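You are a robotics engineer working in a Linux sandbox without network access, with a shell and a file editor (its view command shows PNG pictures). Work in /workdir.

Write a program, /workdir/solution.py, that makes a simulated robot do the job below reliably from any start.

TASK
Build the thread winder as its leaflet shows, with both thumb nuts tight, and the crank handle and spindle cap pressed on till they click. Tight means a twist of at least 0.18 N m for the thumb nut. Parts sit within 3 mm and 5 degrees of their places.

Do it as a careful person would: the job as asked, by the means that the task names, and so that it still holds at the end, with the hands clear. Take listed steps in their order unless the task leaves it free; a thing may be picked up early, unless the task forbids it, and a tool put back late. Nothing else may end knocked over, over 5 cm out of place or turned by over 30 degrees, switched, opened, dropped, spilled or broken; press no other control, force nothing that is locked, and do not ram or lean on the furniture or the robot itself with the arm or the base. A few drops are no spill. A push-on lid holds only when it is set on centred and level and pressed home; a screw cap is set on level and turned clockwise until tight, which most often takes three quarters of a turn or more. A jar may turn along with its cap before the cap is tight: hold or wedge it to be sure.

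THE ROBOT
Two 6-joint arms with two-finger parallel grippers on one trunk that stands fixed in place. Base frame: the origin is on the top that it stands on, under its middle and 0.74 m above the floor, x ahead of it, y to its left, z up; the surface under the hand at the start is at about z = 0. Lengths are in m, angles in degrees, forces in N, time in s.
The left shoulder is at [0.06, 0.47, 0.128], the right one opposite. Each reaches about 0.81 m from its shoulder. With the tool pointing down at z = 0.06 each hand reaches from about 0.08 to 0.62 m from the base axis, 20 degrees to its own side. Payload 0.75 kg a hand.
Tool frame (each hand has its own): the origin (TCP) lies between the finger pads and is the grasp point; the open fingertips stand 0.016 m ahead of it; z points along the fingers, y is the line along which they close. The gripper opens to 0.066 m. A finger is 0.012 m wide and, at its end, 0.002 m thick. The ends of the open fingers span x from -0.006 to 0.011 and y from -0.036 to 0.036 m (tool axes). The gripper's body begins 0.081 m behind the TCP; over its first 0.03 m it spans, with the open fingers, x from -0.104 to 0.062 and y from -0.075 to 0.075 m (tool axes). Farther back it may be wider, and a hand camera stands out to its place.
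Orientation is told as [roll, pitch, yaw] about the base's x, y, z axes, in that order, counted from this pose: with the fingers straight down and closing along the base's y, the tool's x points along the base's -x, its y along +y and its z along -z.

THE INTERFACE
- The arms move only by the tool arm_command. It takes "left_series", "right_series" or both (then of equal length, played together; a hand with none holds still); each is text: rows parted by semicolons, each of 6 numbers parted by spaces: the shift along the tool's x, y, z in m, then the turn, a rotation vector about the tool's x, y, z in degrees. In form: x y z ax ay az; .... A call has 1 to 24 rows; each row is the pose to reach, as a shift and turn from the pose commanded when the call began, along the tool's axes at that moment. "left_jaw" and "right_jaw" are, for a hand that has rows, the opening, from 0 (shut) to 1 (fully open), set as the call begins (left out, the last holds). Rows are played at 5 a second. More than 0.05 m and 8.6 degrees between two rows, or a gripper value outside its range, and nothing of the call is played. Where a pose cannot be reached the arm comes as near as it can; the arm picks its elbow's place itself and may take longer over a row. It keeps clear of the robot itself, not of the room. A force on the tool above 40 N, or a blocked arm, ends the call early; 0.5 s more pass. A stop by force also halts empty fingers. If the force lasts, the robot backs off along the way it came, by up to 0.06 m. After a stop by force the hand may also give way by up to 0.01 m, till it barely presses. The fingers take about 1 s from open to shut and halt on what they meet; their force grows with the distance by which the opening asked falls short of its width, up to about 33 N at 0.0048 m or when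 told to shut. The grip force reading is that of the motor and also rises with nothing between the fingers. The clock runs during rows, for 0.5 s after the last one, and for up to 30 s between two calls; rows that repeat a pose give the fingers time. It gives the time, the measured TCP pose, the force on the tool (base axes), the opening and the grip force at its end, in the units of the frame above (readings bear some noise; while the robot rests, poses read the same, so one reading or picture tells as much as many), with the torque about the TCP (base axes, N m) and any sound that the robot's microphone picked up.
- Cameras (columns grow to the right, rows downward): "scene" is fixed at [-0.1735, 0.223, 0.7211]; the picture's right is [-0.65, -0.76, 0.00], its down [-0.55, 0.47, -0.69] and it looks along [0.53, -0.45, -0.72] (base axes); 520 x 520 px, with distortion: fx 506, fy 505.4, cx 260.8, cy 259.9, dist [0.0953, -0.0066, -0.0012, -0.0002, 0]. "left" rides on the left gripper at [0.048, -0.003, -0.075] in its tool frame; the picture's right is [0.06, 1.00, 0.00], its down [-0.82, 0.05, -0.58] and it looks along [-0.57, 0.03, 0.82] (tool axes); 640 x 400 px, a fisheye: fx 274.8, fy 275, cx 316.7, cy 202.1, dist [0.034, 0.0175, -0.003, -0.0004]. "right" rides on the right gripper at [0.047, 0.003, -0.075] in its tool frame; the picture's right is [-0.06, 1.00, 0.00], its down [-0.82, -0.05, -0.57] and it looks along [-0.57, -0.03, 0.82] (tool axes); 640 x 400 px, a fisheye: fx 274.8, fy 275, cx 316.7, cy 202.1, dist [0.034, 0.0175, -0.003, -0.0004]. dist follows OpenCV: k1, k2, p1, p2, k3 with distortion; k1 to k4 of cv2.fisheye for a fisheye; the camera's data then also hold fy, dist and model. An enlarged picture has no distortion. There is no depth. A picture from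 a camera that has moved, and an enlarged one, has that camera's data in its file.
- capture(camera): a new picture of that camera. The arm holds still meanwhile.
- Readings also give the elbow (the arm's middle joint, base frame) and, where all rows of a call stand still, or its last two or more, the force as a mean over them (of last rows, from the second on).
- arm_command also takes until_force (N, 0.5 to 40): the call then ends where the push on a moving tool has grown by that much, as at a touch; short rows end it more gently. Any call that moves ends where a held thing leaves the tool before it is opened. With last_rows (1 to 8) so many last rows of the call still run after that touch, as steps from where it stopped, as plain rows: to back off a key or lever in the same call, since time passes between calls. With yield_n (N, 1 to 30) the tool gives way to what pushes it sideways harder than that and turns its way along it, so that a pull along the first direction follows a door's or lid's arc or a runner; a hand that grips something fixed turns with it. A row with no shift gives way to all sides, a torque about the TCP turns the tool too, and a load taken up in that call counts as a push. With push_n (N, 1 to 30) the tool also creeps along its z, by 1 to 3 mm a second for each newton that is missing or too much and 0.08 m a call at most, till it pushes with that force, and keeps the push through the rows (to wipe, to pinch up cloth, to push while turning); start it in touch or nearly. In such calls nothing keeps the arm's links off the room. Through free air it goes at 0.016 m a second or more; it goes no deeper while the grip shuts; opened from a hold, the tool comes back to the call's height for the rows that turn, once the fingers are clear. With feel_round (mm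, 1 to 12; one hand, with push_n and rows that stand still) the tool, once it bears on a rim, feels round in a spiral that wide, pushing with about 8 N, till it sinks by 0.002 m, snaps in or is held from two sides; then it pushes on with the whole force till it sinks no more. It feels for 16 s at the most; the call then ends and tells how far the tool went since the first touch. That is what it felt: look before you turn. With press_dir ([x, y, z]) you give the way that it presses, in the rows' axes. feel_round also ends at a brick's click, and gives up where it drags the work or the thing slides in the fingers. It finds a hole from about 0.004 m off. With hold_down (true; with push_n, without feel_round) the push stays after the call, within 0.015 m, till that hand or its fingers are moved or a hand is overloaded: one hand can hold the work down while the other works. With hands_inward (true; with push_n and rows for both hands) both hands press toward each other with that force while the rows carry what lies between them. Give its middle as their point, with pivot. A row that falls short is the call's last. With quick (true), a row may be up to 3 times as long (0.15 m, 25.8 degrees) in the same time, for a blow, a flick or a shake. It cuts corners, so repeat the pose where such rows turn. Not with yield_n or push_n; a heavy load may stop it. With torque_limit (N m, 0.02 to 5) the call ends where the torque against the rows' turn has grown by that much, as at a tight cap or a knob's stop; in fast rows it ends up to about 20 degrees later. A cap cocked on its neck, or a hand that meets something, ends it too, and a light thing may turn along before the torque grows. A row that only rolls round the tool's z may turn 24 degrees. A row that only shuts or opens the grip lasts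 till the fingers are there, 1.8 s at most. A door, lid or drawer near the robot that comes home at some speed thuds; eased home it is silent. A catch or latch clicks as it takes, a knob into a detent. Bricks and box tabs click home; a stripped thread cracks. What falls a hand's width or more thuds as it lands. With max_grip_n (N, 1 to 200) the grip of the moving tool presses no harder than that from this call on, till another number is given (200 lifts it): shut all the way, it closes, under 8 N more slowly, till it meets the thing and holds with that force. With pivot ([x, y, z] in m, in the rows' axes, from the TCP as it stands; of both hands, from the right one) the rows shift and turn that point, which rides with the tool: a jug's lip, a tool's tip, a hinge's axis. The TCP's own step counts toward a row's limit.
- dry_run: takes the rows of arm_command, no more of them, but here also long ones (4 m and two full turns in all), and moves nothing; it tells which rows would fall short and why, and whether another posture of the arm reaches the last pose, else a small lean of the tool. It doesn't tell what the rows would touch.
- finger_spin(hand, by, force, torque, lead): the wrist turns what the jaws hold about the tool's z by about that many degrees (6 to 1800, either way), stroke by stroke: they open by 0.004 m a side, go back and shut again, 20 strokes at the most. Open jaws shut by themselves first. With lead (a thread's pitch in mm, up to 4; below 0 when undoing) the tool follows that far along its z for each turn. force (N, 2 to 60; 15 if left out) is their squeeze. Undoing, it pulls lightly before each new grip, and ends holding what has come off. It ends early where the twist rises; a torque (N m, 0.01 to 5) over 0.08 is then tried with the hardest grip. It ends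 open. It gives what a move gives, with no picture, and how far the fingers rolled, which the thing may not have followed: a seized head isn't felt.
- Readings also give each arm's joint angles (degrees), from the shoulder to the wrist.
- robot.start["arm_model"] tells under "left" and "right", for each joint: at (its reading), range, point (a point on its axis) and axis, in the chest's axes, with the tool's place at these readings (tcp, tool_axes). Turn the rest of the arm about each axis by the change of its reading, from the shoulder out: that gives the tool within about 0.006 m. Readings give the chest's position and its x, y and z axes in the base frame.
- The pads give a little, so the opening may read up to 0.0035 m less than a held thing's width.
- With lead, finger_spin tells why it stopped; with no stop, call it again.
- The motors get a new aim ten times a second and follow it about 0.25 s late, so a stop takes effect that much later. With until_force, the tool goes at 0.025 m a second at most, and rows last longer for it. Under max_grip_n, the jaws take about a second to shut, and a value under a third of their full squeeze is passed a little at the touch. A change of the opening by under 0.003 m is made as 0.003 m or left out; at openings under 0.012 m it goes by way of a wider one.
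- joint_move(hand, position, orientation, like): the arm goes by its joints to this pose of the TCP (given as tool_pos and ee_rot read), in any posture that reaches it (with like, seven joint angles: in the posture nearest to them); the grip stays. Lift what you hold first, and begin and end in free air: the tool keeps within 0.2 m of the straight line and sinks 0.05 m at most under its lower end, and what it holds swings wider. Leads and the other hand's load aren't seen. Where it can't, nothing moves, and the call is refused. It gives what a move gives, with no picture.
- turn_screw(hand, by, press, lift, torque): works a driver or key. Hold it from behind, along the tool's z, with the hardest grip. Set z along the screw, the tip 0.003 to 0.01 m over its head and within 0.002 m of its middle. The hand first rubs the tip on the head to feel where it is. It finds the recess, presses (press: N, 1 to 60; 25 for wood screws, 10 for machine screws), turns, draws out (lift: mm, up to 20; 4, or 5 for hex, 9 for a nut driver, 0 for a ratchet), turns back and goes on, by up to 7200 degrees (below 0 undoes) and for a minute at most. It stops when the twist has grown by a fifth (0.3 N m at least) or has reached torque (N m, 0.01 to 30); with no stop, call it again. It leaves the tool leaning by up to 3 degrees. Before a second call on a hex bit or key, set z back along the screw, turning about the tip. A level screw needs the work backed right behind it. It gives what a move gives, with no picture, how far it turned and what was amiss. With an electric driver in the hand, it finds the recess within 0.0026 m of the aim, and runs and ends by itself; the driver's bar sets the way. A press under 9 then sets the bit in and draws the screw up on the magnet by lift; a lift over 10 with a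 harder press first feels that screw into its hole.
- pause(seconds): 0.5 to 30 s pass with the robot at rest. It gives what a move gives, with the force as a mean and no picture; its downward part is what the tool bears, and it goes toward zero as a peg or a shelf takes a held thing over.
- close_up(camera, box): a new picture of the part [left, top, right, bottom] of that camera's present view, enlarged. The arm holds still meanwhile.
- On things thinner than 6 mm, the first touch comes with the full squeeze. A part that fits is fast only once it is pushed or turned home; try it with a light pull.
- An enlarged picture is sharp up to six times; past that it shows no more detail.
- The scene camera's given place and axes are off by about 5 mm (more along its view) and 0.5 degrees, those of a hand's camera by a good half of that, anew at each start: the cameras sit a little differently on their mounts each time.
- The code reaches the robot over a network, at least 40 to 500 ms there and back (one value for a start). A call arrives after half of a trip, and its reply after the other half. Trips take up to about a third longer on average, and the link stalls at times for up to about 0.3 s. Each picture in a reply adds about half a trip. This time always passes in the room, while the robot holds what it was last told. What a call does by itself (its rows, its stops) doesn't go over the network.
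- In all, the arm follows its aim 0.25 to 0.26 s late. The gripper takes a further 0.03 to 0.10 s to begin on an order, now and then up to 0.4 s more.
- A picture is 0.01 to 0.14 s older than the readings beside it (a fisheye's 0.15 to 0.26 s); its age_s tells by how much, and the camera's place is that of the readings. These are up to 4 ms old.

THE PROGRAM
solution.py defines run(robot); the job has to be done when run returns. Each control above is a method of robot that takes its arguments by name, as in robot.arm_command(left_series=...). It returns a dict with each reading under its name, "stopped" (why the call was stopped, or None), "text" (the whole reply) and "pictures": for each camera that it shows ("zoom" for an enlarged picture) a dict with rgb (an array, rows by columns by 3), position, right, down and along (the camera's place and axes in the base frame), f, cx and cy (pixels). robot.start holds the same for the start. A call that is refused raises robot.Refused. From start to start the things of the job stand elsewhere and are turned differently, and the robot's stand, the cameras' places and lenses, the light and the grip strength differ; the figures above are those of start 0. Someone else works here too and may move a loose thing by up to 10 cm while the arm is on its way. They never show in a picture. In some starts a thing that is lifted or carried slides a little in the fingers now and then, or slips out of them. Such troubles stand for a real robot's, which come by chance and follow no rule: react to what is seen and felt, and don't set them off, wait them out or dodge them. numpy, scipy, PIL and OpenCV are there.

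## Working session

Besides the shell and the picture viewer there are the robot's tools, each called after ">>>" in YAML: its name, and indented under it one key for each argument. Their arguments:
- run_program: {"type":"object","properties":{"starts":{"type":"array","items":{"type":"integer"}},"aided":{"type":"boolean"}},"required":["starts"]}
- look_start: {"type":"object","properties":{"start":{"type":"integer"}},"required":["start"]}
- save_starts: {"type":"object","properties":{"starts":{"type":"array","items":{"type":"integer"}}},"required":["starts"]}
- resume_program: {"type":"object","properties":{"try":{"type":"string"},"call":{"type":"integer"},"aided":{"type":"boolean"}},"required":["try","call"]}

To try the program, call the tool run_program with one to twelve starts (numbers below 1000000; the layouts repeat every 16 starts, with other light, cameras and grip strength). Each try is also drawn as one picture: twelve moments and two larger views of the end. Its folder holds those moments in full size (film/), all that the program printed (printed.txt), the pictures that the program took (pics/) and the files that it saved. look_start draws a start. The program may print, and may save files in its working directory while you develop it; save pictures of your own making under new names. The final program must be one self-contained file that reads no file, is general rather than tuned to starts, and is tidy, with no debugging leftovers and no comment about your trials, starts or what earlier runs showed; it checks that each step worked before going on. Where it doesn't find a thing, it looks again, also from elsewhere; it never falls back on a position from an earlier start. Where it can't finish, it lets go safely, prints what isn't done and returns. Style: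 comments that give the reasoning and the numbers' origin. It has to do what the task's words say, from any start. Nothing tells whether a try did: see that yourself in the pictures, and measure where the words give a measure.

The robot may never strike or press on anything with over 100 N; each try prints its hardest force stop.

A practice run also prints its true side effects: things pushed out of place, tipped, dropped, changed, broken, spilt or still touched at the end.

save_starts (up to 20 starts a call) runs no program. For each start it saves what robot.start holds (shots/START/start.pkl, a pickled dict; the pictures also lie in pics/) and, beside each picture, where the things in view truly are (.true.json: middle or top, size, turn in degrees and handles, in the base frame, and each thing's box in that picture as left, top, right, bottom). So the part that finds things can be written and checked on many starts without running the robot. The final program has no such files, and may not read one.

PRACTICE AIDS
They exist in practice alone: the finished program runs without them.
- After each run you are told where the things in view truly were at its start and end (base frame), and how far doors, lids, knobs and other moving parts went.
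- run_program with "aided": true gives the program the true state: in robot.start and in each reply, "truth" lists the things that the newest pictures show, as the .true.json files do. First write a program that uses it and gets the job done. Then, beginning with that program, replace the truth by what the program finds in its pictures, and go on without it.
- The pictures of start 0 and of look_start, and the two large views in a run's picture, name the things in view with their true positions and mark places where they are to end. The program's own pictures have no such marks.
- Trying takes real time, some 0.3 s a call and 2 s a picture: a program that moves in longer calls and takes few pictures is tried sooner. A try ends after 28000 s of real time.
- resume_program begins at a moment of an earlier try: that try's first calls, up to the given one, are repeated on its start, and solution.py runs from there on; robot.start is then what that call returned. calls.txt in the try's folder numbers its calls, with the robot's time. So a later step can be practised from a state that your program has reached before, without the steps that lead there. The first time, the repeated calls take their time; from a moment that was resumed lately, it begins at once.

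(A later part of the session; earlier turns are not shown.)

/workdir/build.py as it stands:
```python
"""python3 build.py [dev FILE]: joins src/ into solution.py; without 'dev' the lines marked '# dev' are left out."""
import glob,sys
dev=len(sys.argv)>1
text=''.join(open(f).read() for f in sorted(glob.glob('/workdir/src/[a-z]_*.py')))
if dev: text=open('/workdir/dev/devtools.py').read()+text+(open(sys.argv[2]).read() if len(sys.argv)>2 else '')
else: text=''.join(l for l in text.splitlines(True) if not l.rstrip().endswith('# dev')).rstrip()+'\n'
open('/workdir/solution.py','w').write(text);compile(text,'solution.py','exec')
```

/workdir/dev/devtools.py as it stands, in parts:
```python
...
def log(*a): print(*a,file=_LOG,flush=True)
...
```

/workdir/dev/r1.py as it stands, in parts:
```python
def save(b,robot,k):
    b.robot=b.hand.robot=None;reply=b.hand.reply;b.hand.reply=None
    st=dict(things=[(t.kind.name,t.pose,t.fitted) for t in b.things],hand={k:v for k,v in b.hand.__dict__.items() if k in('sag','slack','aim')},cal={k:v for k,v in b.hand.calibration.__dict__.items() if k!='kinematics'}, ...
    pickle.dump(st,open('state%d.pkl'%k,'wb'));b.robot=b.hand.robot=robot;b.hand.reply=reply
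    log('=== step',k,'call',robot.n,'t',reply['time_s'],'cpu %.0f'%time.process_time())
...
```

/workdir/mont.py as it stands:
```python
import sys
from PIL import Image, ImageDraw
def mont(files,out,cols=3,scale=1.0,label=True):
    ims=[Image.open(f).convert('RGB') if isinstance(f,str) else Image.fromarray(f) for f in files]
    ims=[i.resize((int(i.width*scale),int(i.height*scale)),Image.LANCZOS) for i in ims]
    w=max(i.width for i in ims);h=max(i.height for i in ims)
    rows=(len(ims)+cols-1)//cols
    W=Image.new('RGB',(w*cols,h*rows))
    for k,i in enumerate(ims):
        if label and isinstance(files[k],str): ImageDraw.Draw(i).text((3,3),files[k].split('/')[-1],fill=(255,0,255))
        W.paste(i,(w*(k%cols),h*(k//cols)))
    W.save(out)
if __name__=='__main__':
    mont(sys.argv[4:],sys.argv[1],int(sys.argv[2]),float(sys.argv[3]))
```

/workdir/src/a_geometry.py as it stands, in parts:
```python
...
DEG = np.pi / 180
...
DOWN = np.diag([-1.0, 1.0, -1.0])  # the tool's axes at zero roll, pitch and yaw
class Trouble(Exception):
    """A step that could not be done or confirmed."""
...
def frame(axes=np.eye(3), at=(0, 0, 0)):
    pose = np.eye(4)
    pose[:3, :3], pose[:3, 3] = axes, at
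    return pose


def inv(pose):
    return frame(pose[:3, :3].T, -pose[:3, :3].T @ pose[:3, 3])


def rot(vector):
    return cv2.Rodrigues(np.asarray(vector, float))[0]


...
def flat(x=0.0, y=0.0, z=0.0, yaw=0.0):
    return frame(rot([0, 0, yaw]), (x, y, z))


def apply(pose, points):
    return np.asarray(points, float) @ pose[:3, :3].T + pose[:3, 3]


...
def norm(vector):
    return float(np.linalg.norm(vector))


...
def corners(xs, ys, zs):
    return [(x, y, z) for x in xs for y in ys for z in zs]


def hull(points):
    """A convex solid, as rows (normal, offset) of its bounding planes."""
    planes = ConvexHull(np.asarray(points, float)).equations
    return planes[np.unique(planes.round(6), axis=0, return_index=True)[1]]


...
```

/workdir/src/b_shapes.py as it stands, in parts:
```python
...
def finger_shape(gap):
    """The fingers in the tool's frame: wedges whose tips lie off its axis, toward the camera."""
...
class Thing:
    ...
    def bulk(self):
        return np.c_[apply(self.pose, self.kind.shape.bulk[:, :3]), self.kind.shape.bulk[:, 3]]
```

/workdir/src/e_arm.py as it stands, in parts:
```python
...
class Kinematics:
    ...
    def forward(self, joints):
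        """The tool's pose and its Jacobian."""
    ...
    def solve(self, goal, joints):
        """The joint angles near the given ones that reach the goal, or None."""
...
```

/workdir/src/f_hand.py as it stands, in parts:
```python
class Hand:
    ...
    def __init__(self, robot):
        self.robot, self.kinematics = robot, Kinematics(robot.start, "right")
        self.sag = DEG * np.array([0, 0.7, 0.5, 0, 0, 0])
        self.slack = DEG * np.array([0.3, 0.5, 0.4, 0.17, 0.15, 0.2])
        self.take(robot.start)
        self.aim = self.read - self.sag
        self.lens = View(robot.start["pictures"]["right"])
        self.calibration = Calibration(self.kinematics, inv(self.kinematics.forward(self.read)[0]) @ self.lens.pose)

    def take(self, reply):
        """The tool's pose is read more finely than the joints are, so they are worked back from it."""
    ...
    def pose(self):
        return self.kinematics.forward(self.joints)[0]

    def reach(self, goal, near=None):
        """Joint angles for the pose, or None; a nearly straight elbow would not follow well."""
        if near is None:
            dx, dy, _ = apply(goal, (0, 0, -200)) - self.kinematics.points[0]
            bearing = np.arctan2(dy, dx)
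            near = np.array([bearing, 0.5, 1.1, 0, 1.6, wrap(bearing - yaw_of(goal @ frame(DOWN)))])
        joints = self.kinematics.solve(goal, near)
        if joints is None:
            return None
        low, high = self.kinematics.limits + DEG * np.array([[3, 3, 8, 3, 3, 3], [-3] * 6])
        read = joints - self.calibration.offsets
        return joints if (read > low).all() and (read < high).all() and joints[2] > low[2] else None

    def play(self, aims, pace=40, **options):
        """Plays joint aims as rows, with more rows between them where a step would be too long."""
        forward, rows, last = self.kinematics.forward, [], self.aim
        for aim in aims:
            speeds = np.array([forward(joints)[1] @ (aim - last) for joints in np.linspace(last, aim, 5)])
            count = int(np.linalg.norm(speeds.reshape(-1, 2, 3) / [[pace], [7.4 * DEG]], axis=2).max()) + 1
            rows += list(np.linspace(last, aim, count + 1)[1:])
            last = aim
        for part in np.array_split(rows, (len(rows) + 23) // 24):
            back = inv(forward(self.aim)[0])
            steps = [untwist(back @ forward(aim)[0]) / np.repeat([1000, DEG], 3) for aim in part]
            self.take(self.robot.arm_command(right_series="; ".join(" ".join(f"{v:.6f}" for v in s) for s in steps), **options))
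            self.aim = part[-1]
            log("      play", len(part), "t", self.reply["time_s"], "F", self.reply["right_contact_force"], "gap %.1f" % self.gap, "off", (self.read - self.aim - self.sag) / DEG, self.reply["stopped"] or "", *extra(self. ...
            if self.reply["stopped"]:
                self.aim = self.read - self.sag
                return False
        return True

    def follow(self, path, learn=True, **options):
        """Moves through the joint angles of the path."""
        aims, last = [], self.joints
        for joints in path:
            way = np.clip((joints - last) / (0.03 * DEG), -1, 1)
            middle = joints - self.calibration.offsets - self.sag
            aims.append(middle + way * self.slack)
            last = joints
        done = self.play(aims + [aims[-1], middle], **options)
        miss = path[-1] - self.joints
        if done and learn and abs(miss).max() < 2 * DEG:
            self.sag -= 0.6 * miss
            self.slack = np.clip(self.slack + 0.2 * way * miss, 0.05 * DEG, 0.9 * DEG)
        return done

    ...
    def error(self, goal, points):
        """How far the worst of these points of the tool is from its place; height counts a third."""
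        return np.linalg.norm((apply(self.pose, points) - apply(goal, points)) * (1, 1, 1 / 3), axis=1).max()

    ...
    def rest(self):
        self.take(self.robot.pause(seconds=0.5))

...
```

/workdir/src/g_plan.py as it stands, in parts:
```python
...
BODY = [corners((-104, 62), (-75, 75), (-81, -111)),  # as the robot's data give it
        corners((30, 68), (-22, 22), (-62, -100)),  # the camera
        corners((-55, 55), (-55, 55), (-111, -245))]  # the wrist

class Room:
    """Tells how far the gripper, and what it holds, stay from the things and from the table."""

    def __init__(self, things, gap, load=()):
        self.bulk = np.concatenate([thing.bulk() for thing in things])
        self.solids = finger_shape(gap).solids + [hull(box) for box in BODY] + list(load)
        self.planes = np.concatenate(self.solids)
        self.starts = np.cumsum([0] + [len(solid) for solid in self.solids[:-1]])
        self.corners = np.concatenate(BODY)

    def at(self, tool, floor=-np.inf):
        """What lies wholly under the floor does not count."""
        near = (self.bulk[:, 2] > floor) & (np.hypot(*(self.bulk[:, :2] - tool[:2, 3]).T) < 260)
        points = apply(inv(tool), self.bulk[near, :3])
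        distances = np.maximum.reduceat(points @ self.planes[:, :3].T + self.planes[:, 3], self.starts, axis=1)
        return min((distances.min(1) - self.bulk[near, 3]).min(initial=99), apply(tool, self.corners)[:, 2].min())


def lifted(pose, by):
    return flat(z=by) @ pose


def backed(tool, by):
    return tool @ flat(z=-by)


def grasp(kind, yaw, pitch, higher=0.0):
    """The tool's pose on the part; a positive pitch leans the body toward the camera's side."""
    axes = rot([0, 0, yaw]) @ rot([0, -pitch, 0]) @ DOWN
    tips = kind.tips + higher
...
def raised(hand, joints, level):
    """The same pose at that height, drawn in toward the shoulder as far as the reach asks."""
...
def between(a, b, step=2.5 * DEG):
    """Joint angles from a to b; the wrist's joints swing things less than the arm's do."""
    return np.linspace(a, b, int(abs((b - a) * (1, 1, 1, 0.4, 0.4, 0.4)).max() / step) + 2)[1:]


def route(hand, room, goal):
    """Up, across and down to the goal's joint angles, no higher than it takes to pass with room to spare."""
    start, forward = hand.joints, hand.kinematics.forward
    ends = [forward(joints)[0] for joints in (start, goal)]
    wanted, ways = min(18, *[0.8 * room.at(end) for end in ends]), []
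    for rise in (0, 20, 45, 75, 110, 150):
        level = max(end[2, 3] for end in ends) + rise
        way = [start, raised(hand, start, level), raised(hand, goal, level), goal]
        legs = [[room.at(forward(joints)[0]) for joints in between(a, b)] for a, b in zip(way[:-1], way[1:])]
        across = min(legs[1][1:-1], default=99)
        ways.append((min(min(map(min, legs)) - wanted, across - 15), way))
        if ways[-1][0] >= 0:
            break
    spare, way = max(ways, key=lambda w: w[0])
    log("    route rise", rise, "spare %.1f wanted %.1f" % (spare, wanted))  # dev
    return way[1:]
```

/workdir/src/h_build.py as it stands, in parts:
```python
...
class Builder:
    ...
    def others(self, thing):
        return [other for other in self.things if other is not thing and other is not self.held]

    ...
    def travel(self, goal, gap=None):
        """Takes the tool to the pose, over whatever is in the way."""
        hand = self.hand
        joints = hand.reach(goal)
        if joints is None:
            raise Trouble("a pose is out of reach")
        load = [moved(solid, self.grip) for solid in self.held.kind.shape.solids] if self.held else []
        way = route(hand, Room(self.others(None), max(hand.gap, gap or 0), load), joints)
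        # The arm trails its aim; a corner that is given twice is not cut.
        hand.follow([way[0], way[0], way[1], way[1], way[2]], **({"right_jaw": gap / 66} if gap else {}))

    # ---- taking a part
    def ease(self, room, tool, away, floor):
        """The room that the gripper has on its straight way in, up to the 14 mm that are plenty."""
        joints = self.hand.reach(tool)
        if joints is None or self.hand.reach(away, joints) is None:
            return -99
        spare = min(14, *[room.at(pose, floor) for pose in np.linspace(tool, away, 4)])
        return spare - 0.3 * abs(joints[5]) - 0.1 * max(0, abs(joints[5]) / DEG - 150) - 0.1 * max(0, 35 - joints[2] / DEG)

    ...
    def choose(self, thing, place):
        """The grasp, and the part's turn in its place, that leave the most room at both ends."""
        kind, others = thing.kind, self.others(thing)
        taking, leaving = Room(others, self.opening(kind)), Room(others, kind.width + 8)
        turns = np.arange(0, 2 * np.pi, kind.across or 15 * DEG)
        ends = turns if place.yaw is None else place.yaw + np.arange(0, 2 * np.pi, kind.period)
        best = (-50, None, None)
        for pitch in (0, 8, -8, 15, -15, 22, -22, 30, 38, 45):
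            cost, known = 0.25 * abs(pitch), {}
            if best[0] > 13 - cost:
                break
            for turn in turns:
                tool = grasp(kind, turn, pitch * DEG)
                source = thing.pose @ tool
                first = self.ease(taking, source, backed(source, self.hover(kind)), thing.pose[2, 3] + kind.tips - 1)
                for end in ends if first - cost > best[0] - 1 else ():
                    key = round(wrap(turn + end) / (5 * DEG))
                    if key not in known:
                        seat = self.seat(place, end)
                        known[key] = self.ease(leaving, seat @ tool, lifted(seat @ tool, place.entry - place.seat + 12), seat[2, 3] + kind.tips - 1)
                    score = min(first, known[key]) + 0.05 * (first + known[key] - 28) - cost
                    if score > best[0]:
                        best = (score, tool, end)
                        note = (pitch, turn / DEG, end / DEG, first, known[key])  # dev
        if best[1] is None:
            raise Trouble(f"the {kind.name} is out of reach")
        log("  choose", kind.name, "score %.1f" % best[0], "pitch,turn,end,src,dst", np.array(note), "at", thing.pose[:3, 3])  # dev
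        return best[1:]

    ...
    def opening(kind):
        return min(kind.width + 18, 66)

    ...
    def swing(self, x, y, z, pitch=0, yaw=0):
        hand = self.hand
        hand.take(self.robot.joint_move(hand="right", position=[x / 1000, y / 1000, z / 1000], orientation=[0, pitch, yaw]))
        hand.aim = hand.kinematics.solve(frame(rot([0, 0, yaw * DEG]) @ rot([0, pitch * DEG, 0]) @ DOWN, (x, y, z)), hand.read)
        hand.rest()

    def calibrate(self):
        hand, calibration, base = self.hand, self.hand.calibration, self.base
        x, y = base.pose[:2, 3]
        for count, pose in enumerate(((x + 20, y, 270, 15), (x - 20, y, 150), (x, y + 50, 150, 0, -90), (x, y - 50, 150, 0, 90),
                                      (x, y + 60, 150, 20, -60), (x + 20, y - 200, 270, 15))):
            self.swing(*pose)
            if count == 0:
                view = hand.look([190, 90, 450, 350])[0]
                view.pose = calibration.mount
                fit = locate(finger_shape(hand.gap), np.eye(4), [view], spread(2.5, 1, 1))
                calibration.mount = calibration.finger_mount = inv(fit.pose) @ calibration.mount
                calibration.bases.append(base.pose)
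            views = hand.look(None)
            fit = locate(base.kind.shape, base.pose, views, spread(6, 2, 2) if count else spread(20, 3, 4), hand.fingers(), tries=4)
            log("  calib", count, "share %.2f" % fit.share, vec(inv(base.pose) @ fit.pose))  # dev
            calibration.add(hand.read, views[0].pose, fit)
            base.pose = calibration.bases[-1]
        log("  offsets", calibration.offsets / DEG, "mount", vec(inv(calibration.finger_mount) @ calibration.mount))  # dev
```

View /tmp/a.png

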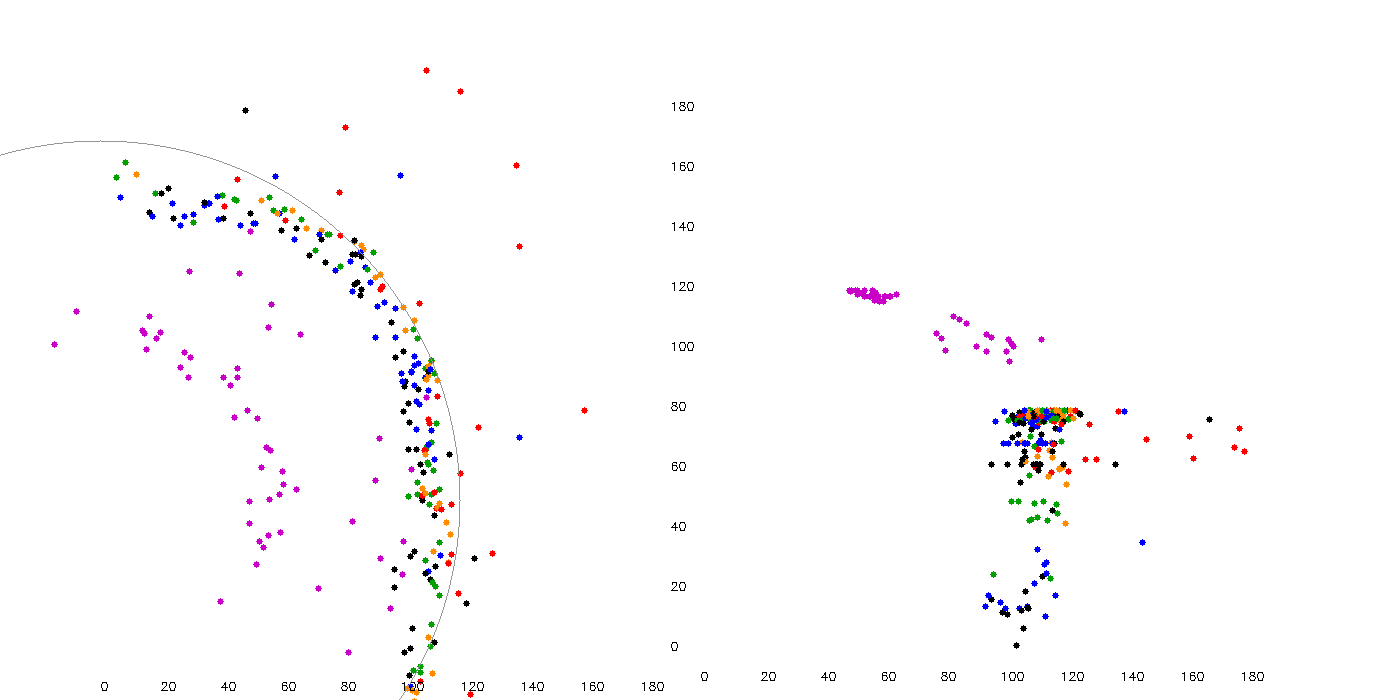

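```bash
cd /workdir; python3 - <<'E'
p='src/f_hand.py';s=open(p).read()
s=s.replace('''            if self.reply["stopped"]:
                self.aim = self.read - self.sag
                return False
''','''            if self.reply["stopped"] or "out of reach" in self.reply["text"]:
                self.aim, self.aim_known = self.read - self.sag, False
                return False
''')
s=s.replace('''        self.aim = self.read - self.sag
        self.lens''','''        self.aim, self.aim_known = self.read - self.sag, False
        self.lens''')
s=s.replace('''    def follow(self, path''','''    def swing(self, pose):
        """Goes by the joints to a pose as it is read; the aim is then known for certain."""
        angles = Rotation.from_matrix(pose[:3, :3] @ DOWN).as_euler("xyz", degrees=True)
        self.take(self.robot.joint_move(hand="right", position=list(pose[:3, 3] / 1000), orientation=list(angles)))
        aim = self.kinematics.solve(pose, self.read)
        self.aim, self.aim_known = self.read - self.sag if aim is None else aim, True

    def follow(self, path''')
s=s.replace("[[3, 3, 8, 3, 3, 3], [-3] * 6]","[[3, 3, 8, 3, 3, 3], [-3, -3, -3, -3, -8, -3]]")
open(p,'w').write(s)
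p='src/g_plan.py';s=open(p).read()
i=s.index('class Room');j=s.index('def lifted')
s=s[:i]+'''class Room:
    """Tells how far the gripper, and what it holds, stay from the things, the table and the robot itself.

    The robot's own limits are from dry runs: the first joint stops at 76.7 degrees, the fingers are
    kept out of a rounded square about the arm's foot, and the camera's mast stands at the origin.
    """

    MAST = np.array([(0, 0, z, 50) for z in range(0, 400, 15)])

    def __init__(self, hand, things, gap, load=()):
        self.hand, self.bulk = hand, np.concatenate([thing.bulk() for thing in things] + [self.MAST])
        solids = finger_shape(gap).solids + [hull(box) for box in BODY] + list(load)
        self.planes, self.starts = np.concatenate(solids), np.cumsum([0] + [len(solid) for solid in solids[:-1]])
        self.fingers = np.concatenate([corners((0.5 - 0.363 * back, 10.5 + 0.25 * back), np.array([-1, 1]) * (gap / 2 + 2 + 0.47 * back),
                                               [16 - back]) for back in range(0, 76, 15)])

    def at(self, joints, floor=-np.inf):
        """What lies wholly under the floor does not count."""
        kinematics, read = self.hand.kinematics, joints - self.hand.calibration.offsets
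        tool = kinematics.forward(joints)[0]
        near = (self.bulk[:, 2] > floor) & (np.hypot(*(self.bulk[:, :2] - tool[:2, 3]).T) < 260)
        points = apply(inv(tool), self.bulk[near, :3])
        distances = np.maximum.reduceat(points @ self.planes[:, :3].T + self.planes[:, 3], self.starts, axis=1)
        x, y, z = abs(apply(kinematics.forward(read)[0], self.fingers) - kinematics.points[0] * (1, 1, 0)).T
        return min((distances.min(1) - self.bulk[near, 3]).min(initial=99), apply(tool, np.concatenate(BODY))[:, 2].min(),
                   np.max([x, y, (x + y) / 1.52, z + 10], axis=0).min() - 104, 400 * (76.3 * DEG - read[0]))


'''+s[j:]
i=s.index('def route');
s=s[:i]+'''def route(hand, room, goal):
    """Up, across and down to the goal's joint angles, no higher than it takes to pass with room to spare."""
    start, ways = hand.joints, []
    low = min(hand.kinematics.forward(joints)[0][2, 3] for joints in (start, goal))
    ends = room.at(start), room.at(goal)
    for rise in (0, 20, 45, 75, 110, 150):
        way = [start, raised(hand, start, low + rise), raised(hand, goal, low + rise), goal]
        steps = np.concatenate([between(a, b) for a, b in zip(way[:-1], way[1:])])
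        places = np.array([hand.kinematics.forward(joints)[0][:3, 3] for joints in (start, *steps, goal)])
        # 18 mm are wanted on the way, and less only close to an end that has less itself.
        wanted = np.min([0.8 * end + 0.15 * np.linalg.norm(places[1:-1] - place, axis=1)
                         for end, place in zip(ends, places[[0, -1]])], axis=0)
        ways.append((min(np.array([room.at(joints) for joints in steps]) - np.minimum(wanted, 18)), way))
        if ways[-1][0] >= 0:
            break
    spare, way = max(ways, key=lambda w: w[0])
    log("    route rise", rise, "spare %.1f" % spare, "ends", np.array(ends))  # dev
    return way[1:]


'''
open(p,'w').write(s)
p='src/h_build.py';s=open(p).read()
s=s.replace("Room(self.others(None),","Room(hand, self.others(None),").replace("Room(others, self.opening(kind)), Room(others, kind.width + 8)","Room(self.hand, others, self.opening(kind)), Room(self.hand, others, kind.width + 8)")
s=s.replace('''        if joints is None or self.hand.reach(away, joints) is None:
            return -99
        spare = min(14, *[room.at(pose, floor) for pose in np.linspace(tool, away, 4)])
''','''        outside = None if joints is None else self.hand.reach(away, joints)
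        if outside is None:
            return -99
        spare = min(14, *[room.at(step, floor) for step in np.linspace(joints, outside, 4)])
''')
s=s.replace('''        hand = self.hand
        joints = hand.reach(goal)
        if joints is None:
            raise Trouble("a pose is out of reach")
''','''        hand = self.hand
        joints = hand.reach(goal)
        if joints is None:
            raise Trouble("a pose is out of reach")
        if not hand.aim_known:
            hand.swing(hand.kinematics.forward(hand.read - hand.sag)[0])
''')
s=s.replace('''        hand.follow([way[0], way[0], way[1], way[1], way[2]], **({"right_jaw": gap / 66} if gap else {}))
''','''        if not hand.follow([way[0], way[0], way[1], way[1], way[2]], **({"right_jaw": gap / 66} if gap else {})):
            raise Trouble("the arm was stopped on its way")
''')
i=s.index("        hand = self.hand\n        hand.take(self.robot.joint_move");j=s.index("    def calibrate")
s=s[:i]+'''        self.hand.swing(frame(rot([0, 0, yaw * DEG]) @ rot([0, pitch * DEG, 0]) @ DOWN, (x, y, z)))
        self.hand.rest()

'''+s[j:]
open(p,'w').write(s)
E
sed -i "s#^def extra.*#def extra(reply): return [l for l in reply['text'].split('\\\\n') if not l.startswith(('time_s','left_','right_','chest','right joints allow'))]#" dev/devtools.py; sed -i "s/if k in('sag','slack','aim')/if k in('sag','slack','aim','aim_known')/" dev/r1.py; python3 build.py dev dev/r1.py
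```

```text
(no output)
```

>>> resume_program:
  try: "016_start0"
  call: 27

```text
start 0: the program ran to its end; ended at 159 s after 91 calls; force stops 0; side effects: winder idler is still touched; picture: runs/020_start0/film.png
truly, at the start (base frame, m): winder base middle [0.246, -0.223, 0.033], turned -101.0 degrees; large red gear middle [0.157, 0.03, 0.026], turned -95.0 degrees; white gear middle [0.327, 0.009, 0.006], turned -65.0 degrees; green spindle gear middle [0.442, 0.055, 0.05], turned -77.0 degrees; bridge plate middle [0.389, -0.218, 0.014], turned -87.0 degrees; spacer sleeve middle [0.363, -0.074, 0.009], turned -73.0 degrees; spacer sleeve middle [0.388, 0.004, 0.009], turned -67.0 degrees; empty yellow core middle [0.266, -0.422, 0.031], turned -99.0 degrees; thread guide middle [0.365, -0.382, 0.036], turned -119.0 degrees; tension disc middle [0.454, -0.262, 0.005], turned -91.0 degrees; tension disc middle [0.375, -0.466, 0.005], turned -123.0 degrees; teal thread spool middle [0.453, -0.486, 0.046], turned -101.0 degrees; thumb nut middle [0.411, -0.051, 0.007], turned 81.0 degrees; thumb nut middle [0.452, -0.197, 0.007], turned 90.0 degrees; crank handle middle [0.218, -0.508, 0.019], turned -63.0 degrees; spindle cap middle [0.197, -0.446, 0.008], turned 109.0 degrees
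truly, at the end (base frame, m): winder base middle [0.246, -0.223, 0.033], turned -101.0 degrees; large red gear middle [0.263, -0.142, 0.044], turned -48.0 degrees; white gear middle [0.251, -0.2, 0.031], turned 135.0 degrees; green spindle gear middle [0.242, -0.242, 0.068], turned -85.0 degrees; bridge plate middle [0.389, -0.218, 0.014], turned -87.0 degrees; spacer sleeve middle [0.363, -0.074, 0.009], turned -73.0 degrees; spacer sleeve middle [0.388, 0.004, 0.009], turned -67.0 degrees; empty yellow core middle [0.266, -0.422, 0.031], turned -99.0 degrees; thread guide middle [0.365, -0.382, 0.036], turned -119.0 degrees; tension disc middle [0.454, -0.262, 0.005], turned -91.0 degrees; tension disc middle [0.375, -0.466, 0.005], turned -123.0 degrees; teal thread spool middle [0.453, -0.486, 0.046], turned -101.0 degrees; thumb nut middle [0.411, -0.051, 0.007], turned 81.0 degrees; thumb nut middle [0.452, -0.197, 0.007], turned 90.0 degrees; crank handle middle [0.218, -0.508, 0.019], turned -63.0 degrees; spindle cap middle [0.197, -0.446, 0.008], turned 109.0 degrees
failed   self.insert(place, end)
    ~~~~~~~~~~~^^^^^^^^^^^^
  File "solution.py", line 1187, in insert
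    raise Trouble(f"the {kind.name} does not go on")
<run_path>.Trouble: the white gear does not go on
```

```bash
cd /workdir; d=$(ls -d runs/* | tail -1); echo $d; cut -c1-210 $d/log.txt | head -100
```

```text
runs/020_start0
=== step 0 call 27 t 30.5 cpu 1
  choose red gear score 11.7 pitch,turn,end,src,dst [ -8.   105.    52.5   13.67  13.99] at [171.79  27.59  -0.12]
    route rise 0 spare 4.2 ends [99.   20.81]
      play 24 t 37.6 F [-3.5, -12.1, -1.1] gap 36.9 off [ 0.12  0.07  0.03 -0.13  0.43 -0.28] 
    fit red gear share 0.86 n 426 moved [ 1.78 -2.05 -1.46  0.31 -0.06  0.92] sd [0.07 0.07 0.24 0.12 0.12 0.08]
    snap 1 red gear
      play 3 t 40.3 F [-0.4, -1.2, -0.3] gap 36.9 off [-0.13  0.34 -0.22 -0.12 -0.12  0.12] 
      play 6 t 42.1 F [-2.0, -5.6, 0.0] gap 36.9 off [ 0.1   0.01  0.22  0.12 -0.04  0.19] 
      play 3 t 43.3 F [-2.0, -6.4, -1.0] gap 36.9 off [-0.13 -0.09  0.27  0.04 -0.06 -0.1 ] 
      play 3 t 44.5 F [-2.4, -9.2, -1.3] gap 36.9 off [-0.1   0.1  -0.03  0.01  0.11  0.05] 
      play 3 t 45.7 F [-0.4, -4.2, -2.1] gap 36.9 off [-0.01  0.06  0.   -0.09 -0.15  0.06] 
    settle [1.72 1.37 0.94 0.61] sag [-0.08  0.99  0.67 -0.1   0.1   0.02] slack [0.3  0.55 0.45 0.13 0.08 0.24]
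      play 1 t 47.1 F [0.5, 1.5, 0.3] gap 17.7 off [-0.01  0.04 -0.03  0.06 -0.02  0.1 ] 
  gripped 17.7 33.1
      play 4 t 48.5 F [1.5, 4.2, -2.2] gap 17.7 off [-0.02  0.48  0.19 -0.11 -0.26 -0.02] 
    route rise 150 spare -3.8 ends [14.21 -8.59]
      play 14 t 52.2 F [2.3, 4.0, 4.0] gap 17.7 off [ 0.12 -0.27 -0.57  0.31  0.44  0.03] 
    fit red gear share 0.79 n 333 moved [-0.48  0.18 -0.09  1.09  0.86  0.57] sd [0.08 0.08 0.19 0.14 0.13 0.1 ]
    snap 2 red gear
    grip [  -0.27    0.41  -37.78    8.78   -6.07 -103.98]
    fit base share 0.88 n 75 moved [ 1.09 -0.   -0.85  0.14 -0.08 -0.09] sd [0.2  0.56 0.76 0.29 0.28 0.37]
    snap 3 base
      play 5 t 55.6 F [1.9, 1.5, -1.4] gap 17.7 off [ 0.   -0.09  0.25 -0.07 -0.57 -0.08] 
      play 3 t 56.8 F [0.3, 1.1, -0.5] gap 17.7 off [-0.    0.14 -0.31  0.06  0.25  0.22] 
      play 3 t 58.0 F [1.1, 3.2, -1.9] gap 17.7 off [ 0.01 -0.03  0.34 -0.17 -0.32  0.16] 
      play 3 t 59.2 F [-0.5, 0.1, -2.7] gap 17.7 off [-0.02 -0.05  0.05 -0.04  0.01 -0.27] 
    settle [0.76 1.09 0.39] sag [-0.03  1.1   0.64 -0.11 -0.16  0.04] slack [0.3  0.66 0.56 0.06 0.09 0.2 ]
      play 3 t 60.4 F [-1.1, -2.0, -0.9] gap 17.7 off [-0.03 -0.19  0.18  0.16 -0.02  0.11] 
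    down 13.2 [-0.21 -0.83 13.71 -0.01  0.13 -0.21]
      play 3 t 61.6 F [-1.9, -2.1, -1.9] gap 17.7 off [-0.03 -0.13  0.    0.06  0.21  0.  ] 
    down 9.2 [ 0.17 -0.65 10.23 -0.1   0.03 -0.06]
      play 3 t 62.8 F [-3.4, -4.6, -3.2] gap 17.7 off [ 0.01  0.01 -0.02  0.12  0.29  0.09] 
    down 5.2 [-0.2  -1.18  5.41 -0.29  0.   -0.13]
      play 3 t 64.0 F [-3.1, -5.5, -1.8] gap 17.7 off [-0.04 -0.17  0.13  0.    0.13  0.02] 
    down 1.2 [ 0.54 -0.92  1.91 -0.09 -0.03 -0.06]
      play 3 t 65.2 F [-3.3, -5.1, 0.0] gap 17.7 off [-0.01 -0.25 -0.05  0.06  0.39 -0.27] 
    down -1.0 [ 0.06 -0.84  1.1  -0.12  0.06  0.23]
      play 1 t 66.2 F [-2.2, -3.1, -0.4] gap 28.8 off [ 0.01 -0.23 -0.09  0.17  0.41 -0.28] 
      play 6 t 68.0 F [1.5, 3.2, 0.3] gap 28.8 off [ 0.05 -0.15 -0.03  0.19 -0.04  0.02] 
    fit base share 0.72 n 288 moved [-0.15 -0.01  0.23  0.08 -0.    0.15] sd [0.16 0.25 0.6  0.27 0.27 0.2 ]
    snap 4 base
    fit red gear share 0.87 n 389 moved [0.05 0.13 1.15 0.1  0.14 0.96] sd [0.07 0.07 0.25 0.13 0.12 0.08]
    snap 5 red gear
=== step 1 call 56 t 69.3 cpu 3
  choose green gear score 8.5 pitch,turn,end,src,dst [ 22.   135.    15.    13.97  13.98] at [457.36  44.98  -0.03]
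    route rise 0 spare 3.0 ends [14.76 18.74]
      play 13 t 74.7 F [-6.3, -7.1, -1.9] gap 28.8 off [ 0.04 -0.09 -0.1  -0.08  0.67  0.03] 
    fit green gear share 0.78 n 259 moved [ 0.1  -2.21 -1.05  0.21 -0.12 -0.08] sd [0.22 0.21 0.55 0.19 0.18 0.31]
    snap 6 green gear
      play 3 t 77.3 F [6.2, 9.2, 0.9] gap 28.8 off [-0.07  0.67  0.05  0.15 -0.36 -0.21] 
      play 9 t 79.7 F [6.8, 9.0, 1.0] gap 28.8 off [-0.04 -0.04 -0.09  0.02 -0.14 -0.29] 
      play 3 t 80.9 F [-8.2, -9.7, -1.1] gap 28.8 off [ 0.17  0.04 -0.47  0.1   0.73  0.22] 
      play 3 t 82.1 F [0.3, 0.6, 0.8] gap 28.8 off [-0.13 -0.13 -0.08  0.03  0.14 -0.08] 
      play 3 t 83.3 F [-7.3, -10.8, -2.4] gap 28.8 off [-0.08  0.39 -0.08 -0.23  0.3   0.09] 
      play 3 t 84.6 F [-6.1, -8.4, -3.4] gap 28.8 off [-0.08  0.21  0.45 -0.02 -0.25  0.05] 
      play 3 t 85.8 F [6.2, 7.9, 1.4] gap 28.8 off [ 0.16  0.27 -0.54  0.08 -0.01  0.06] 
      play 3 t 87.0 F [6.7, 6.5, -0.8] gap 28.8 off [ 0.   -0.05  0.46 -0.   -0.4   0.01] 
    settle [1.01 2.46 1.52 2.55 2.3  2.65 0.73] sag [-0.01  1.77  0.39  0.02  0.23 -0.02] slack [0.26 0.75 0.35 0.06 0.11 0.25]
      play 1 t 88.2 F [6.2, 6.4, 0.4] gap 10.9 off [ 0.01 -0.02  0.19 -0.07 -0.15 -0.05] 
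  gripped 10.9 33.3
      play 4 t 89.6 F [2.1, 2.6, -1.9] gap 10.9 off [ 0.02 -0.18  0.81  0.04 -0.33  0.09] 
    route rise 45 spare 2.0 ends [44.79  9.98]
      play 19 t 94.3 F [0.0, 0.7, -2.3] gap 10.9 off [ 0.02 -1.06 -0.32 -0.21  0.28  0.17] 
    fit green gear share 0.77 n 230 moved [ 0.53 -0.96 -0.38 -0.09 -0.04 -0.24] sd [0.21 0.21 0.14 0.52 0.48 0.56]
    snap 7 green gear
    grip [ -20.59    0.3   -46.07  -25.92   10.83 -133.25]
    fit base share 0.71 n 429 moved [-0.42  0.62  0.7   0.46 -0.03  0.02] sd [0.26 0.16 0.52 0.23 0.25 0.19]
    snap 8 base
      play 5 t 97.9 F [-1.4, -3.9, -1.8] gap 10.9 off [-0.11 -0.75 -0.03 -0.08 -0.01 -0.1 ] 
      play 4 t 99.3 F [1.9, 1.0, -5.5] gap 10.9 off [ 0.19  0.33  0.01 -0.14 -0.03  0.37] 
      play 3 t 100.5 F [-1.2, -1.5, -1.3] gap 10.9 off [ 0.18 -0.3   0.04 -0.2  -0.02  0.29] 
      play 3 t 101.7 F [1.7, -0.3, -2.3] gap 10.9 off [-0.09  0.22 -0.2   0.1  -0.01 -0.28] 
      play 3 t 102.8 F [-0.2, -0.9, -0.6] gap 10.9 off [-0.08 -0.3  -0.1  -0.1   0.11  0.06] 
      play 3 t 104.0 F [-0.5, -3.3, -4.2] gap 10.9 off [ 0.04  0.04  0.26 -0.24 -0.08  0.31] 
      play 3 t 105.2 F [-2.1, 1.3, 0.4] gap 10.9 off [-0.15 -0.08 -0.15  0.83 -0.   -0.76] 
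      play 3 t 106.4 F [2.1, 0.0, -2.1] gap 10.9 off [ 0.08  0.33 -0.15 -0.37  0.06  0.37] 
    settle [0.99 0.75 1.06 1.18 1.64 1.73 0.65] sag [ 0.04  0.7   0.49 -0.19  0.21  0.3 ] slack [0.23 0.43 0.51 0.05 0.21 0.05]
      play 3 t 107.6 F [1.0, -0.1, -2.3] gap 10.9 off [ 0.07 -0.13 -0.04 -0.21 -0.11  0.17] 
    down 13.2 [-0.64  0.74 14.23  0.27  0.14  0.04]
      play 3 t 108.8 F [0.5, 0.8, -3.5] gap 10.9 off [ 0.02 -0.07 -0.07  0.01 -0.04 -0.18] 
    down 9.2 [-0.63  0.46  9.98  0.16  0.09  0.19]
      play 3 t 110.0 F [0.3, 3.1, -2.5] gap 10.9 off [ 0.12 -0.1  -0.03 -0.02 -0.14 -0.29] 
    down 5.2 [-1.04  0.27  6.05  0.27  0.11  0.41]
      play 3 t 111.2 F [1.1, 1.5, -2.8] gap 10.9 off [ 0.07 -0.13 -0.01 -0.11 -0.14  0.25] 
    down 1.2 [-0.79  0.49  2.13  0.18  0.22 -0.1 ]
      play 3 t 112.4 F [-0.3, -1.1, 1.3] gap 10.9 off [-0.   -0.33 -0.01  0.12 -0.04 -0.22] 
    down -1.0 [-0.79  0.44  0.8   0.24  0.29  0.13]
      play 1 t 113.4 F [-0.8, 0.4, -0.6] gap 21.7 off [-0.   -0.34 -0.03  0.12 -0.01 -0.22] 
      play 9 t 115.8 F [-1.1, -2.6, -1.3] gap 21.7 off [ 0.18 -0.43  0.14 -0.1  -0.14  0.02] 
    fit base share 0.81 n 352 moved [ 0.63 -0.47  1.83 -0.1   0.16 -0.12] sd [0.37 0.25 0.61 0.23 0.26 0.24]
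    snap 9 base
    fit green gear share 0.77 n 260 moved [-0.49  0.12 -0.48 -0.25  0.16  1.14] sd [0.14 0.14 0.53 0.14 0.12 0.26]
    snap 10 green gear
=== step 2 call 91 t 117.3 cpu 7
  choose white gear score 7.8 pitch,turn,end,src,dst [ 15.   112.5  247.5   13.91  11.63] at [341.17   2.06  -0.06]
    route rise 0 spare 4.6 ends [24.82 30.93]
      play 14 t 122.7 F [-6.1, -10.0, -0.3] gap 65.4 off [-0.33 -0.25  1.02  0.4  -0.59 -0.89] 
    fit white gear share 0.73 n 200 moved [-0.24 -2.75 -0.42  0.25 -0.23 11.48] sd [0.1  0.27 0.36 0.31 0.31 0.17]
    snap 11 white gear
      play 4 t 125.7 F [-2.9, -4.6, -1.9] gap 65.4 off [ 0.09  0.62 -0.39  0.26  0.27  0.03] 
```

```bash
cd /workdir; d=$(ls -d runs/* | tail -1); cut -c1-210 $d/log.txt | tail -n +101 | grep -v "  play"; python3 mont.py /tmp/a.png 4 0.72 $d/fits/00{2,3_1,7,8_1,9_0}* $d/fits/01{1,2,3_0}* | tail -1
```

```text
    settle [3.39 2.53 1.15 0.38] sag [ 0.06  1.45  0.46  0.09  0.09 -0.22] slack [0.27 0.57 0.47 0.05 0.11 0.05]
  gripped 52.1 32.9
    route rise 150 spare -8.8 ends [25.64 -3.96]
    fit white gear share 0.23 n 189 moved [ 0.63 -1.99  0.16  2.97  2.42  0.74] sd [0.17 0.33 0.35 0.71 0.52 0.27]
    snap 12 white gear
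    grip [  -8.45    0.18  -18.83  -10.35    8.26 -111.51]
    fit base share 0.69 n 454 moved [-1.45  0.15 -1.68 -0.21 -0.16 -0.08] sd [0.29 0.12 0.49 0.22 0.2  0.1 ]
    snap 13 base
    settle [3.57 1.22 1.5  1.05 0.76 1.24 0.8 ] sag [ 0.04  0.88  0.37 -0.07 -0.2   0.03] slack [0.28 0.59 0.59 0.08 0.07 0.17]
    down 13.2 [-0.04 -1.38 15.6  -0.24  0.05 -0.06]
    down 9.2 [ 1.07 -3.09 10.87 -0.67 -0.25 -0.11]
    down 5.2 [ 0.72 -2.53  8.47 -0.71 -0.17 -0.06]
    down 1.2 [ 0.7  -2.51  7.39 -0.83 -0.13  0.07]
Traceback (most recent call last):
  File "solution.py", line 1257, in run
    b.mount(PLACES[k])
    ~~~~~~~^^^^^^^^^^^
  File "solution.py", line 1205, in mount
    self.insert(place, end)
    ~~~~~~~~~~~^^^^^^^^^^^^
  File "solution.py", line 1187, in insert
    raise Trouble(f"the {kind.name} does not go on")
<run_path>.Trouble: the white gear does not go on
```

View /tmp/a.png

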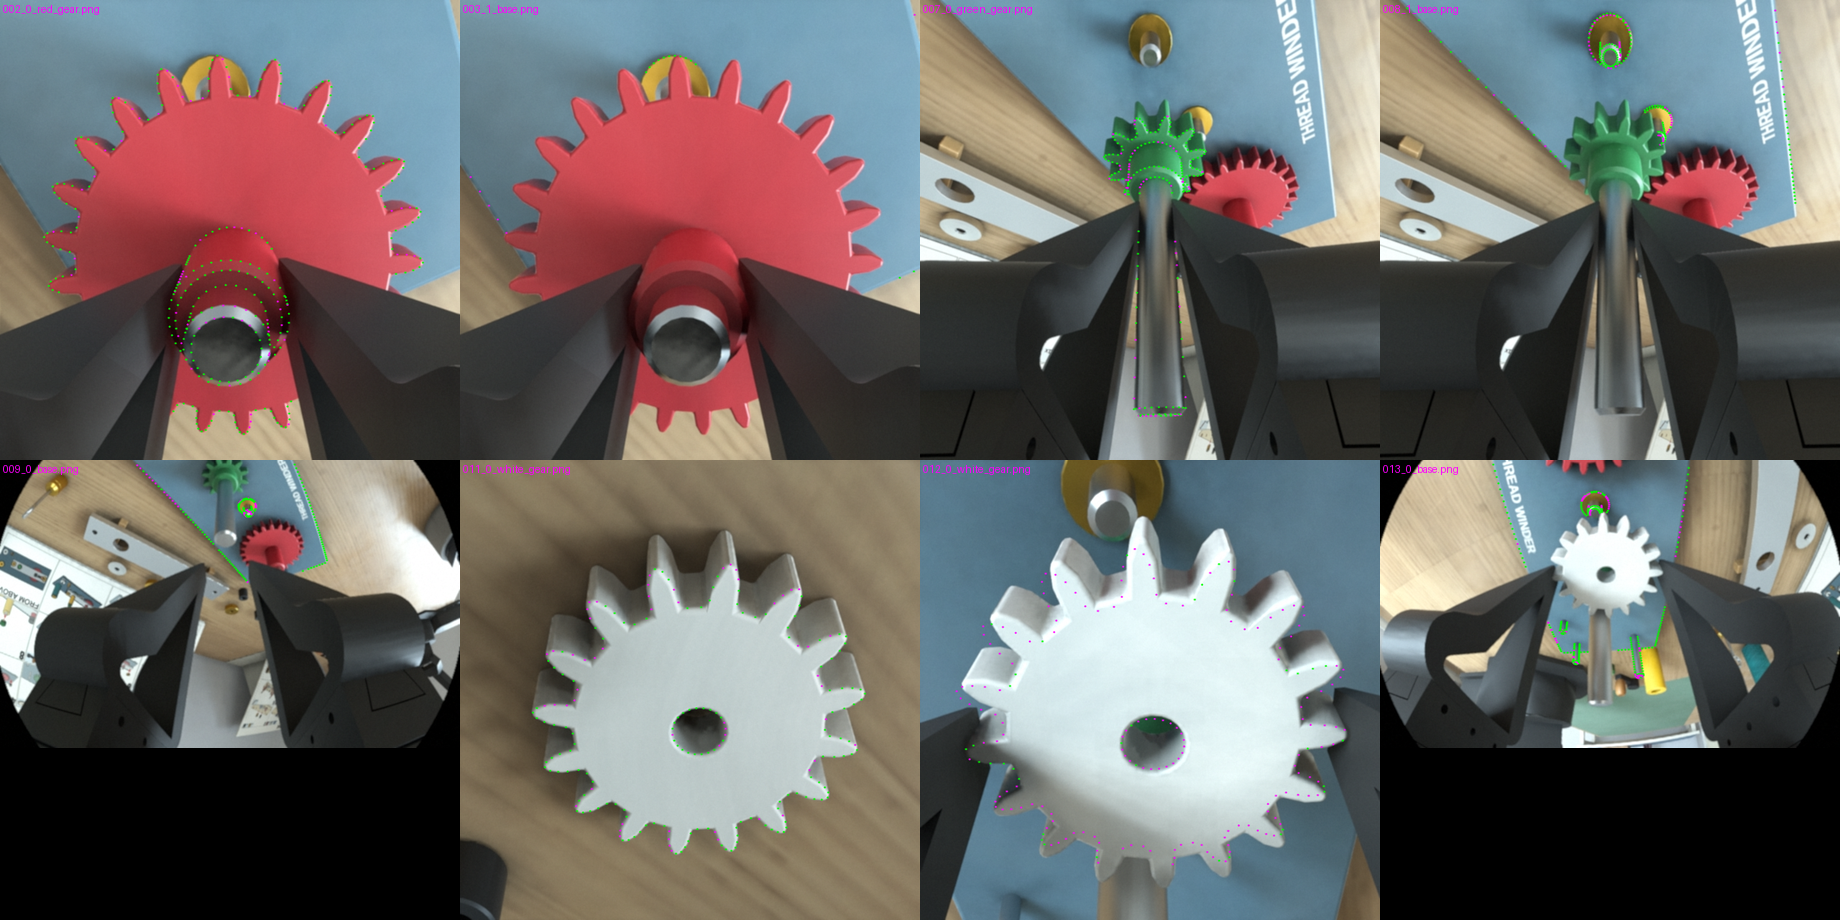

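```bash
cd /workdir; cat > dev/r2.py <<'E'

def run(robot):
    b=Builder(robot);h=b.hand;rng=np.random.default_rng(0);global log
    robot.joint_move(hand='left',position=[0.2,0.4,0.28],orientation=[0,0,0])
    L=log;log=lambda *a:None;data=[]
    sag0,slack0=h.sag.copy(),h.slack.copy()
    def step(goal,gain,thr,fac,hold,centre):
        q=h.kinematics.solve(goal,h.joints);e=q-h.joints;way=np.sign(e)*(abs(e)>thr*DEG);mid=q-h.sag;before=h.read.copy()
        push=mid+way*h.slack*fac
        h.play([push]*hold+[mid]*centre);miss=q-h.joints
        data.append((h.reply['time_s'],before,push,mid,h.read.copy(),hold,centre))
        h.sag=h.sag-gain*miss*(way!=0)
    V=[(0.6,0.03,1,2,1),(0.25,0.03,1,2,1),(0.25,0.1,1,2,1),(0.25,0.1,0.7,2,1),(0.4,0.1,0.7,1,1),(0.4,0.05,0.5,2,0),(0.5,0.05,0,1,0),(0.25,0.1,1,1,1)]
    res={v:[] for v in V}
    for rep in range(5):
        for v in V:
            h.sag=sag0.copy()
            x,y=rng.uniform(200,280),rng.uniform(-330,-100)
            b.swing(x+20,y,90,0,rng.uniform(-60,60));goal=flat(x-h.pose[0,3],y-h.pose[1,3],-15)@h.pose;tr=[]
            for k in range(5): step(goal,*v);tr.append(h.error(goal,[(0,0,25)]))
            res[v].append(tr)
    for v in V: L(v,'rms by try',np.sqrt((np.array(res[v])**2).mean(0)),'min',np.array(res[v]).min(1))
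    pickle.dump((robot.start,data,res),open('servo.pkl','wb'))
E
python3 build.py dev dev/r2.py
```

```text
(no output)
```

>>> run_program:
  starts: [0,3]
  aided: true

```text
start 0: the program ran to its end; ended at 321 s after 281 calls; force stops 0; side effects: none; picture: runs/021_start0/film.png
truly, at the start (base frame, m): winder base middle [0.246, -0.223, 0.033], turned -101.0 degrees; large red gear middle [0.157, 0.03, 0.026], turned -95.0 degrees; white gear middle [0.327, 0.009, 0.006], turned -65.0 degrees; green spindle gear middle [0.442, 0.055, 0.05], turned -77.0 degrees; bridge plate middle [0.389, -0.218, 0.014], turned -87.0 degrees; spacer sleeve middle [0.363, -0.074, 0.009], turned -73.0 degrees; spacer sleeve middle [0.388, 0.004, 0.009], turned -67.0 degrees; empty yellow core middle [0.266, -0.422, 0.031], turned -99.0 degrees; thread guide middle [0.365, -0.382, 0.036], turned -119.0 degrees; tension disc middle [0.454, -0.262, 0.005], turned -91.0 degrees; tension disc middle [0.375, -0.466, 0.005], turned -123.0 degrees; teal thread spool middle [0.453, -0.486, 0.046], turned -101.0 degrees; thumb nut middle [0.411, -0.051, 0.007], turned 81.0 degrees; thumb nut middle [0.452, -0.197, 0.007], turned 90.0 degrees; crank handle middle [0.218, -0.508, 0.019], turned -63.0 degrees; spindle cap middle [0.197, -0.446, 0.008], turned 109.0 degrees
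truly, at the end (base frame, m): winder base middle [0.245, -0.224, 0.033], turned -101.0 degrees; large red gear middle [0.157, 0.03, 0.026], turned -95.0 degrees; white gear middle [0.327, 0.009, 0.006], turned -65.0 degrees; green spindle gear middle [0.442, 0.055, 0.05], turned -77.0 degrees; bridge plate middle [0.389, -0.218, 0.014], turned -87.0 degrees; spacer sleeve middle [0.363, -0.074, 0.009], turned -73.0 degrees; spacer sleeve middle [0.388, 0.004, 0.009], turned -67.0 degrees; empty yellow core middle [0.266, -0.422, 0.031], turned -99.0 degrees; thread guide middle [0.365, -0.382, 0.036], turned -119.0 degrees; tension disc middle [0.454, -0.262, 0.005], turned -91.0 degrees; tension disc middle [0.375, -0.466, 0.005], turned -123.0 degrees; teal thread spool middle [0.453, -0.486, 0.046], turned -101.0 degrees; thumb nut middle [0.411, -0.051, 0.007], turned 81.0 degrees; thumb nut middle [0.452, -0.197, 0.007], turned 90.0 degrees; crank handle middle [0.218, -0.508, 0.019], turned -63.0 degrees; spindle cap middle [0.197, -0.446, 0.008], turned 109.0 degrees

start 3: the program ran to its end; ended at 404 s after 281 calls; force stops 0; side effects: none; picture: runs/021_start3/film.png
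truly, at the start (base frame, m): winder base middle [0.243, -0.222, 0.033], turned -79.0 degrees; large red gear middle [0.212, -0.001, 0.026], turned -92.0 degrees; white gear middle [0.326, 0.007, 0.006], turned -70.0 degrees; green spindle gear middle [0.463, 0.077, 0.05], turned -59.0 degrees; bridge plate middle [0.399, -0.163, 0.014], turned -88.0 degrees; spacer sleeve middle [0.443, 0.008, 0.009], turned -127.0 degrees; spacer sleeve middle [0.478, -0.071, 0.009], turned -88.0 degrees; empty yellow core middle [0.194, -0.469, 0.031], turned -70.0 degrees; thread guide middle [0.409, -0.462, 0.036], turned -76.0 degrees; tension disc middle [0.467, -0.251, 0.005], turned -77.0 degrees; tension disc middle [0.469, -0.402, 0.005], turned -98.0 degrees; teal thread spool middle [0.379, -0.342, 0.046], turned -54.0 degrees; thumb nut middle [0.464, -0.15, 0.007], turned 81.0 degrees; thumb nut middle [0.472, -0.197, 0.007], turned 87.0 degrees; crank handle middle [0.339, -0.505, 0.019], turned -125.0 degrees; spindle cap middle [0.314, -0.43, 0.008], turned 52.0 degrees
truly, at the end (base frame, m): winder base middle [0.245, -0.232, 0.033], turned -79.0 degrees; large red gear middle [0.212, -0.001, 0.026], turned -92.0 degrees; white gear middle [0.326, 0.007, 0.006], turned -70.0 degrees; green spindle gear middle [0.463, 0.077, 0.05], turned -59.0 degrees; bridge plate middle [0.399, -0.163, 0.014], turned -88.0 degrees; spacer sleeve middle [0.443, 0.008, 0.009], turned -127.0 degrees; spacer sleeve middle [0.478, -0.071, 0.009], turned -88.0 degrees; empty yellow core middle [0.194, -0.469, 0.031], turned -70.0 degrees; thread guide middle [0.409, -0.462, 0.036], turned -76.0 degrees; tension disc middle [0.467, -0.251, 0.005], turned -77.0 degrees; tension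 disc middle [0.469, -0.402, 0.005], turned -98.0 degrees; teal thread spool middle [0.379, -0.342, 0.046], turned -54.0 degrees; thumb nut middle [0.464, -0.15, 0.007], turned 81.0 degrees; thumb nut middle [0.472, -0.197, 0.007], turned 87.0 degrees; crank handle middle [0.339, -0.505, 0.019], turned -125.0 degrees; spindle cap middle [0.314, -0.43, 0.008], turned 52.0 degrees
```

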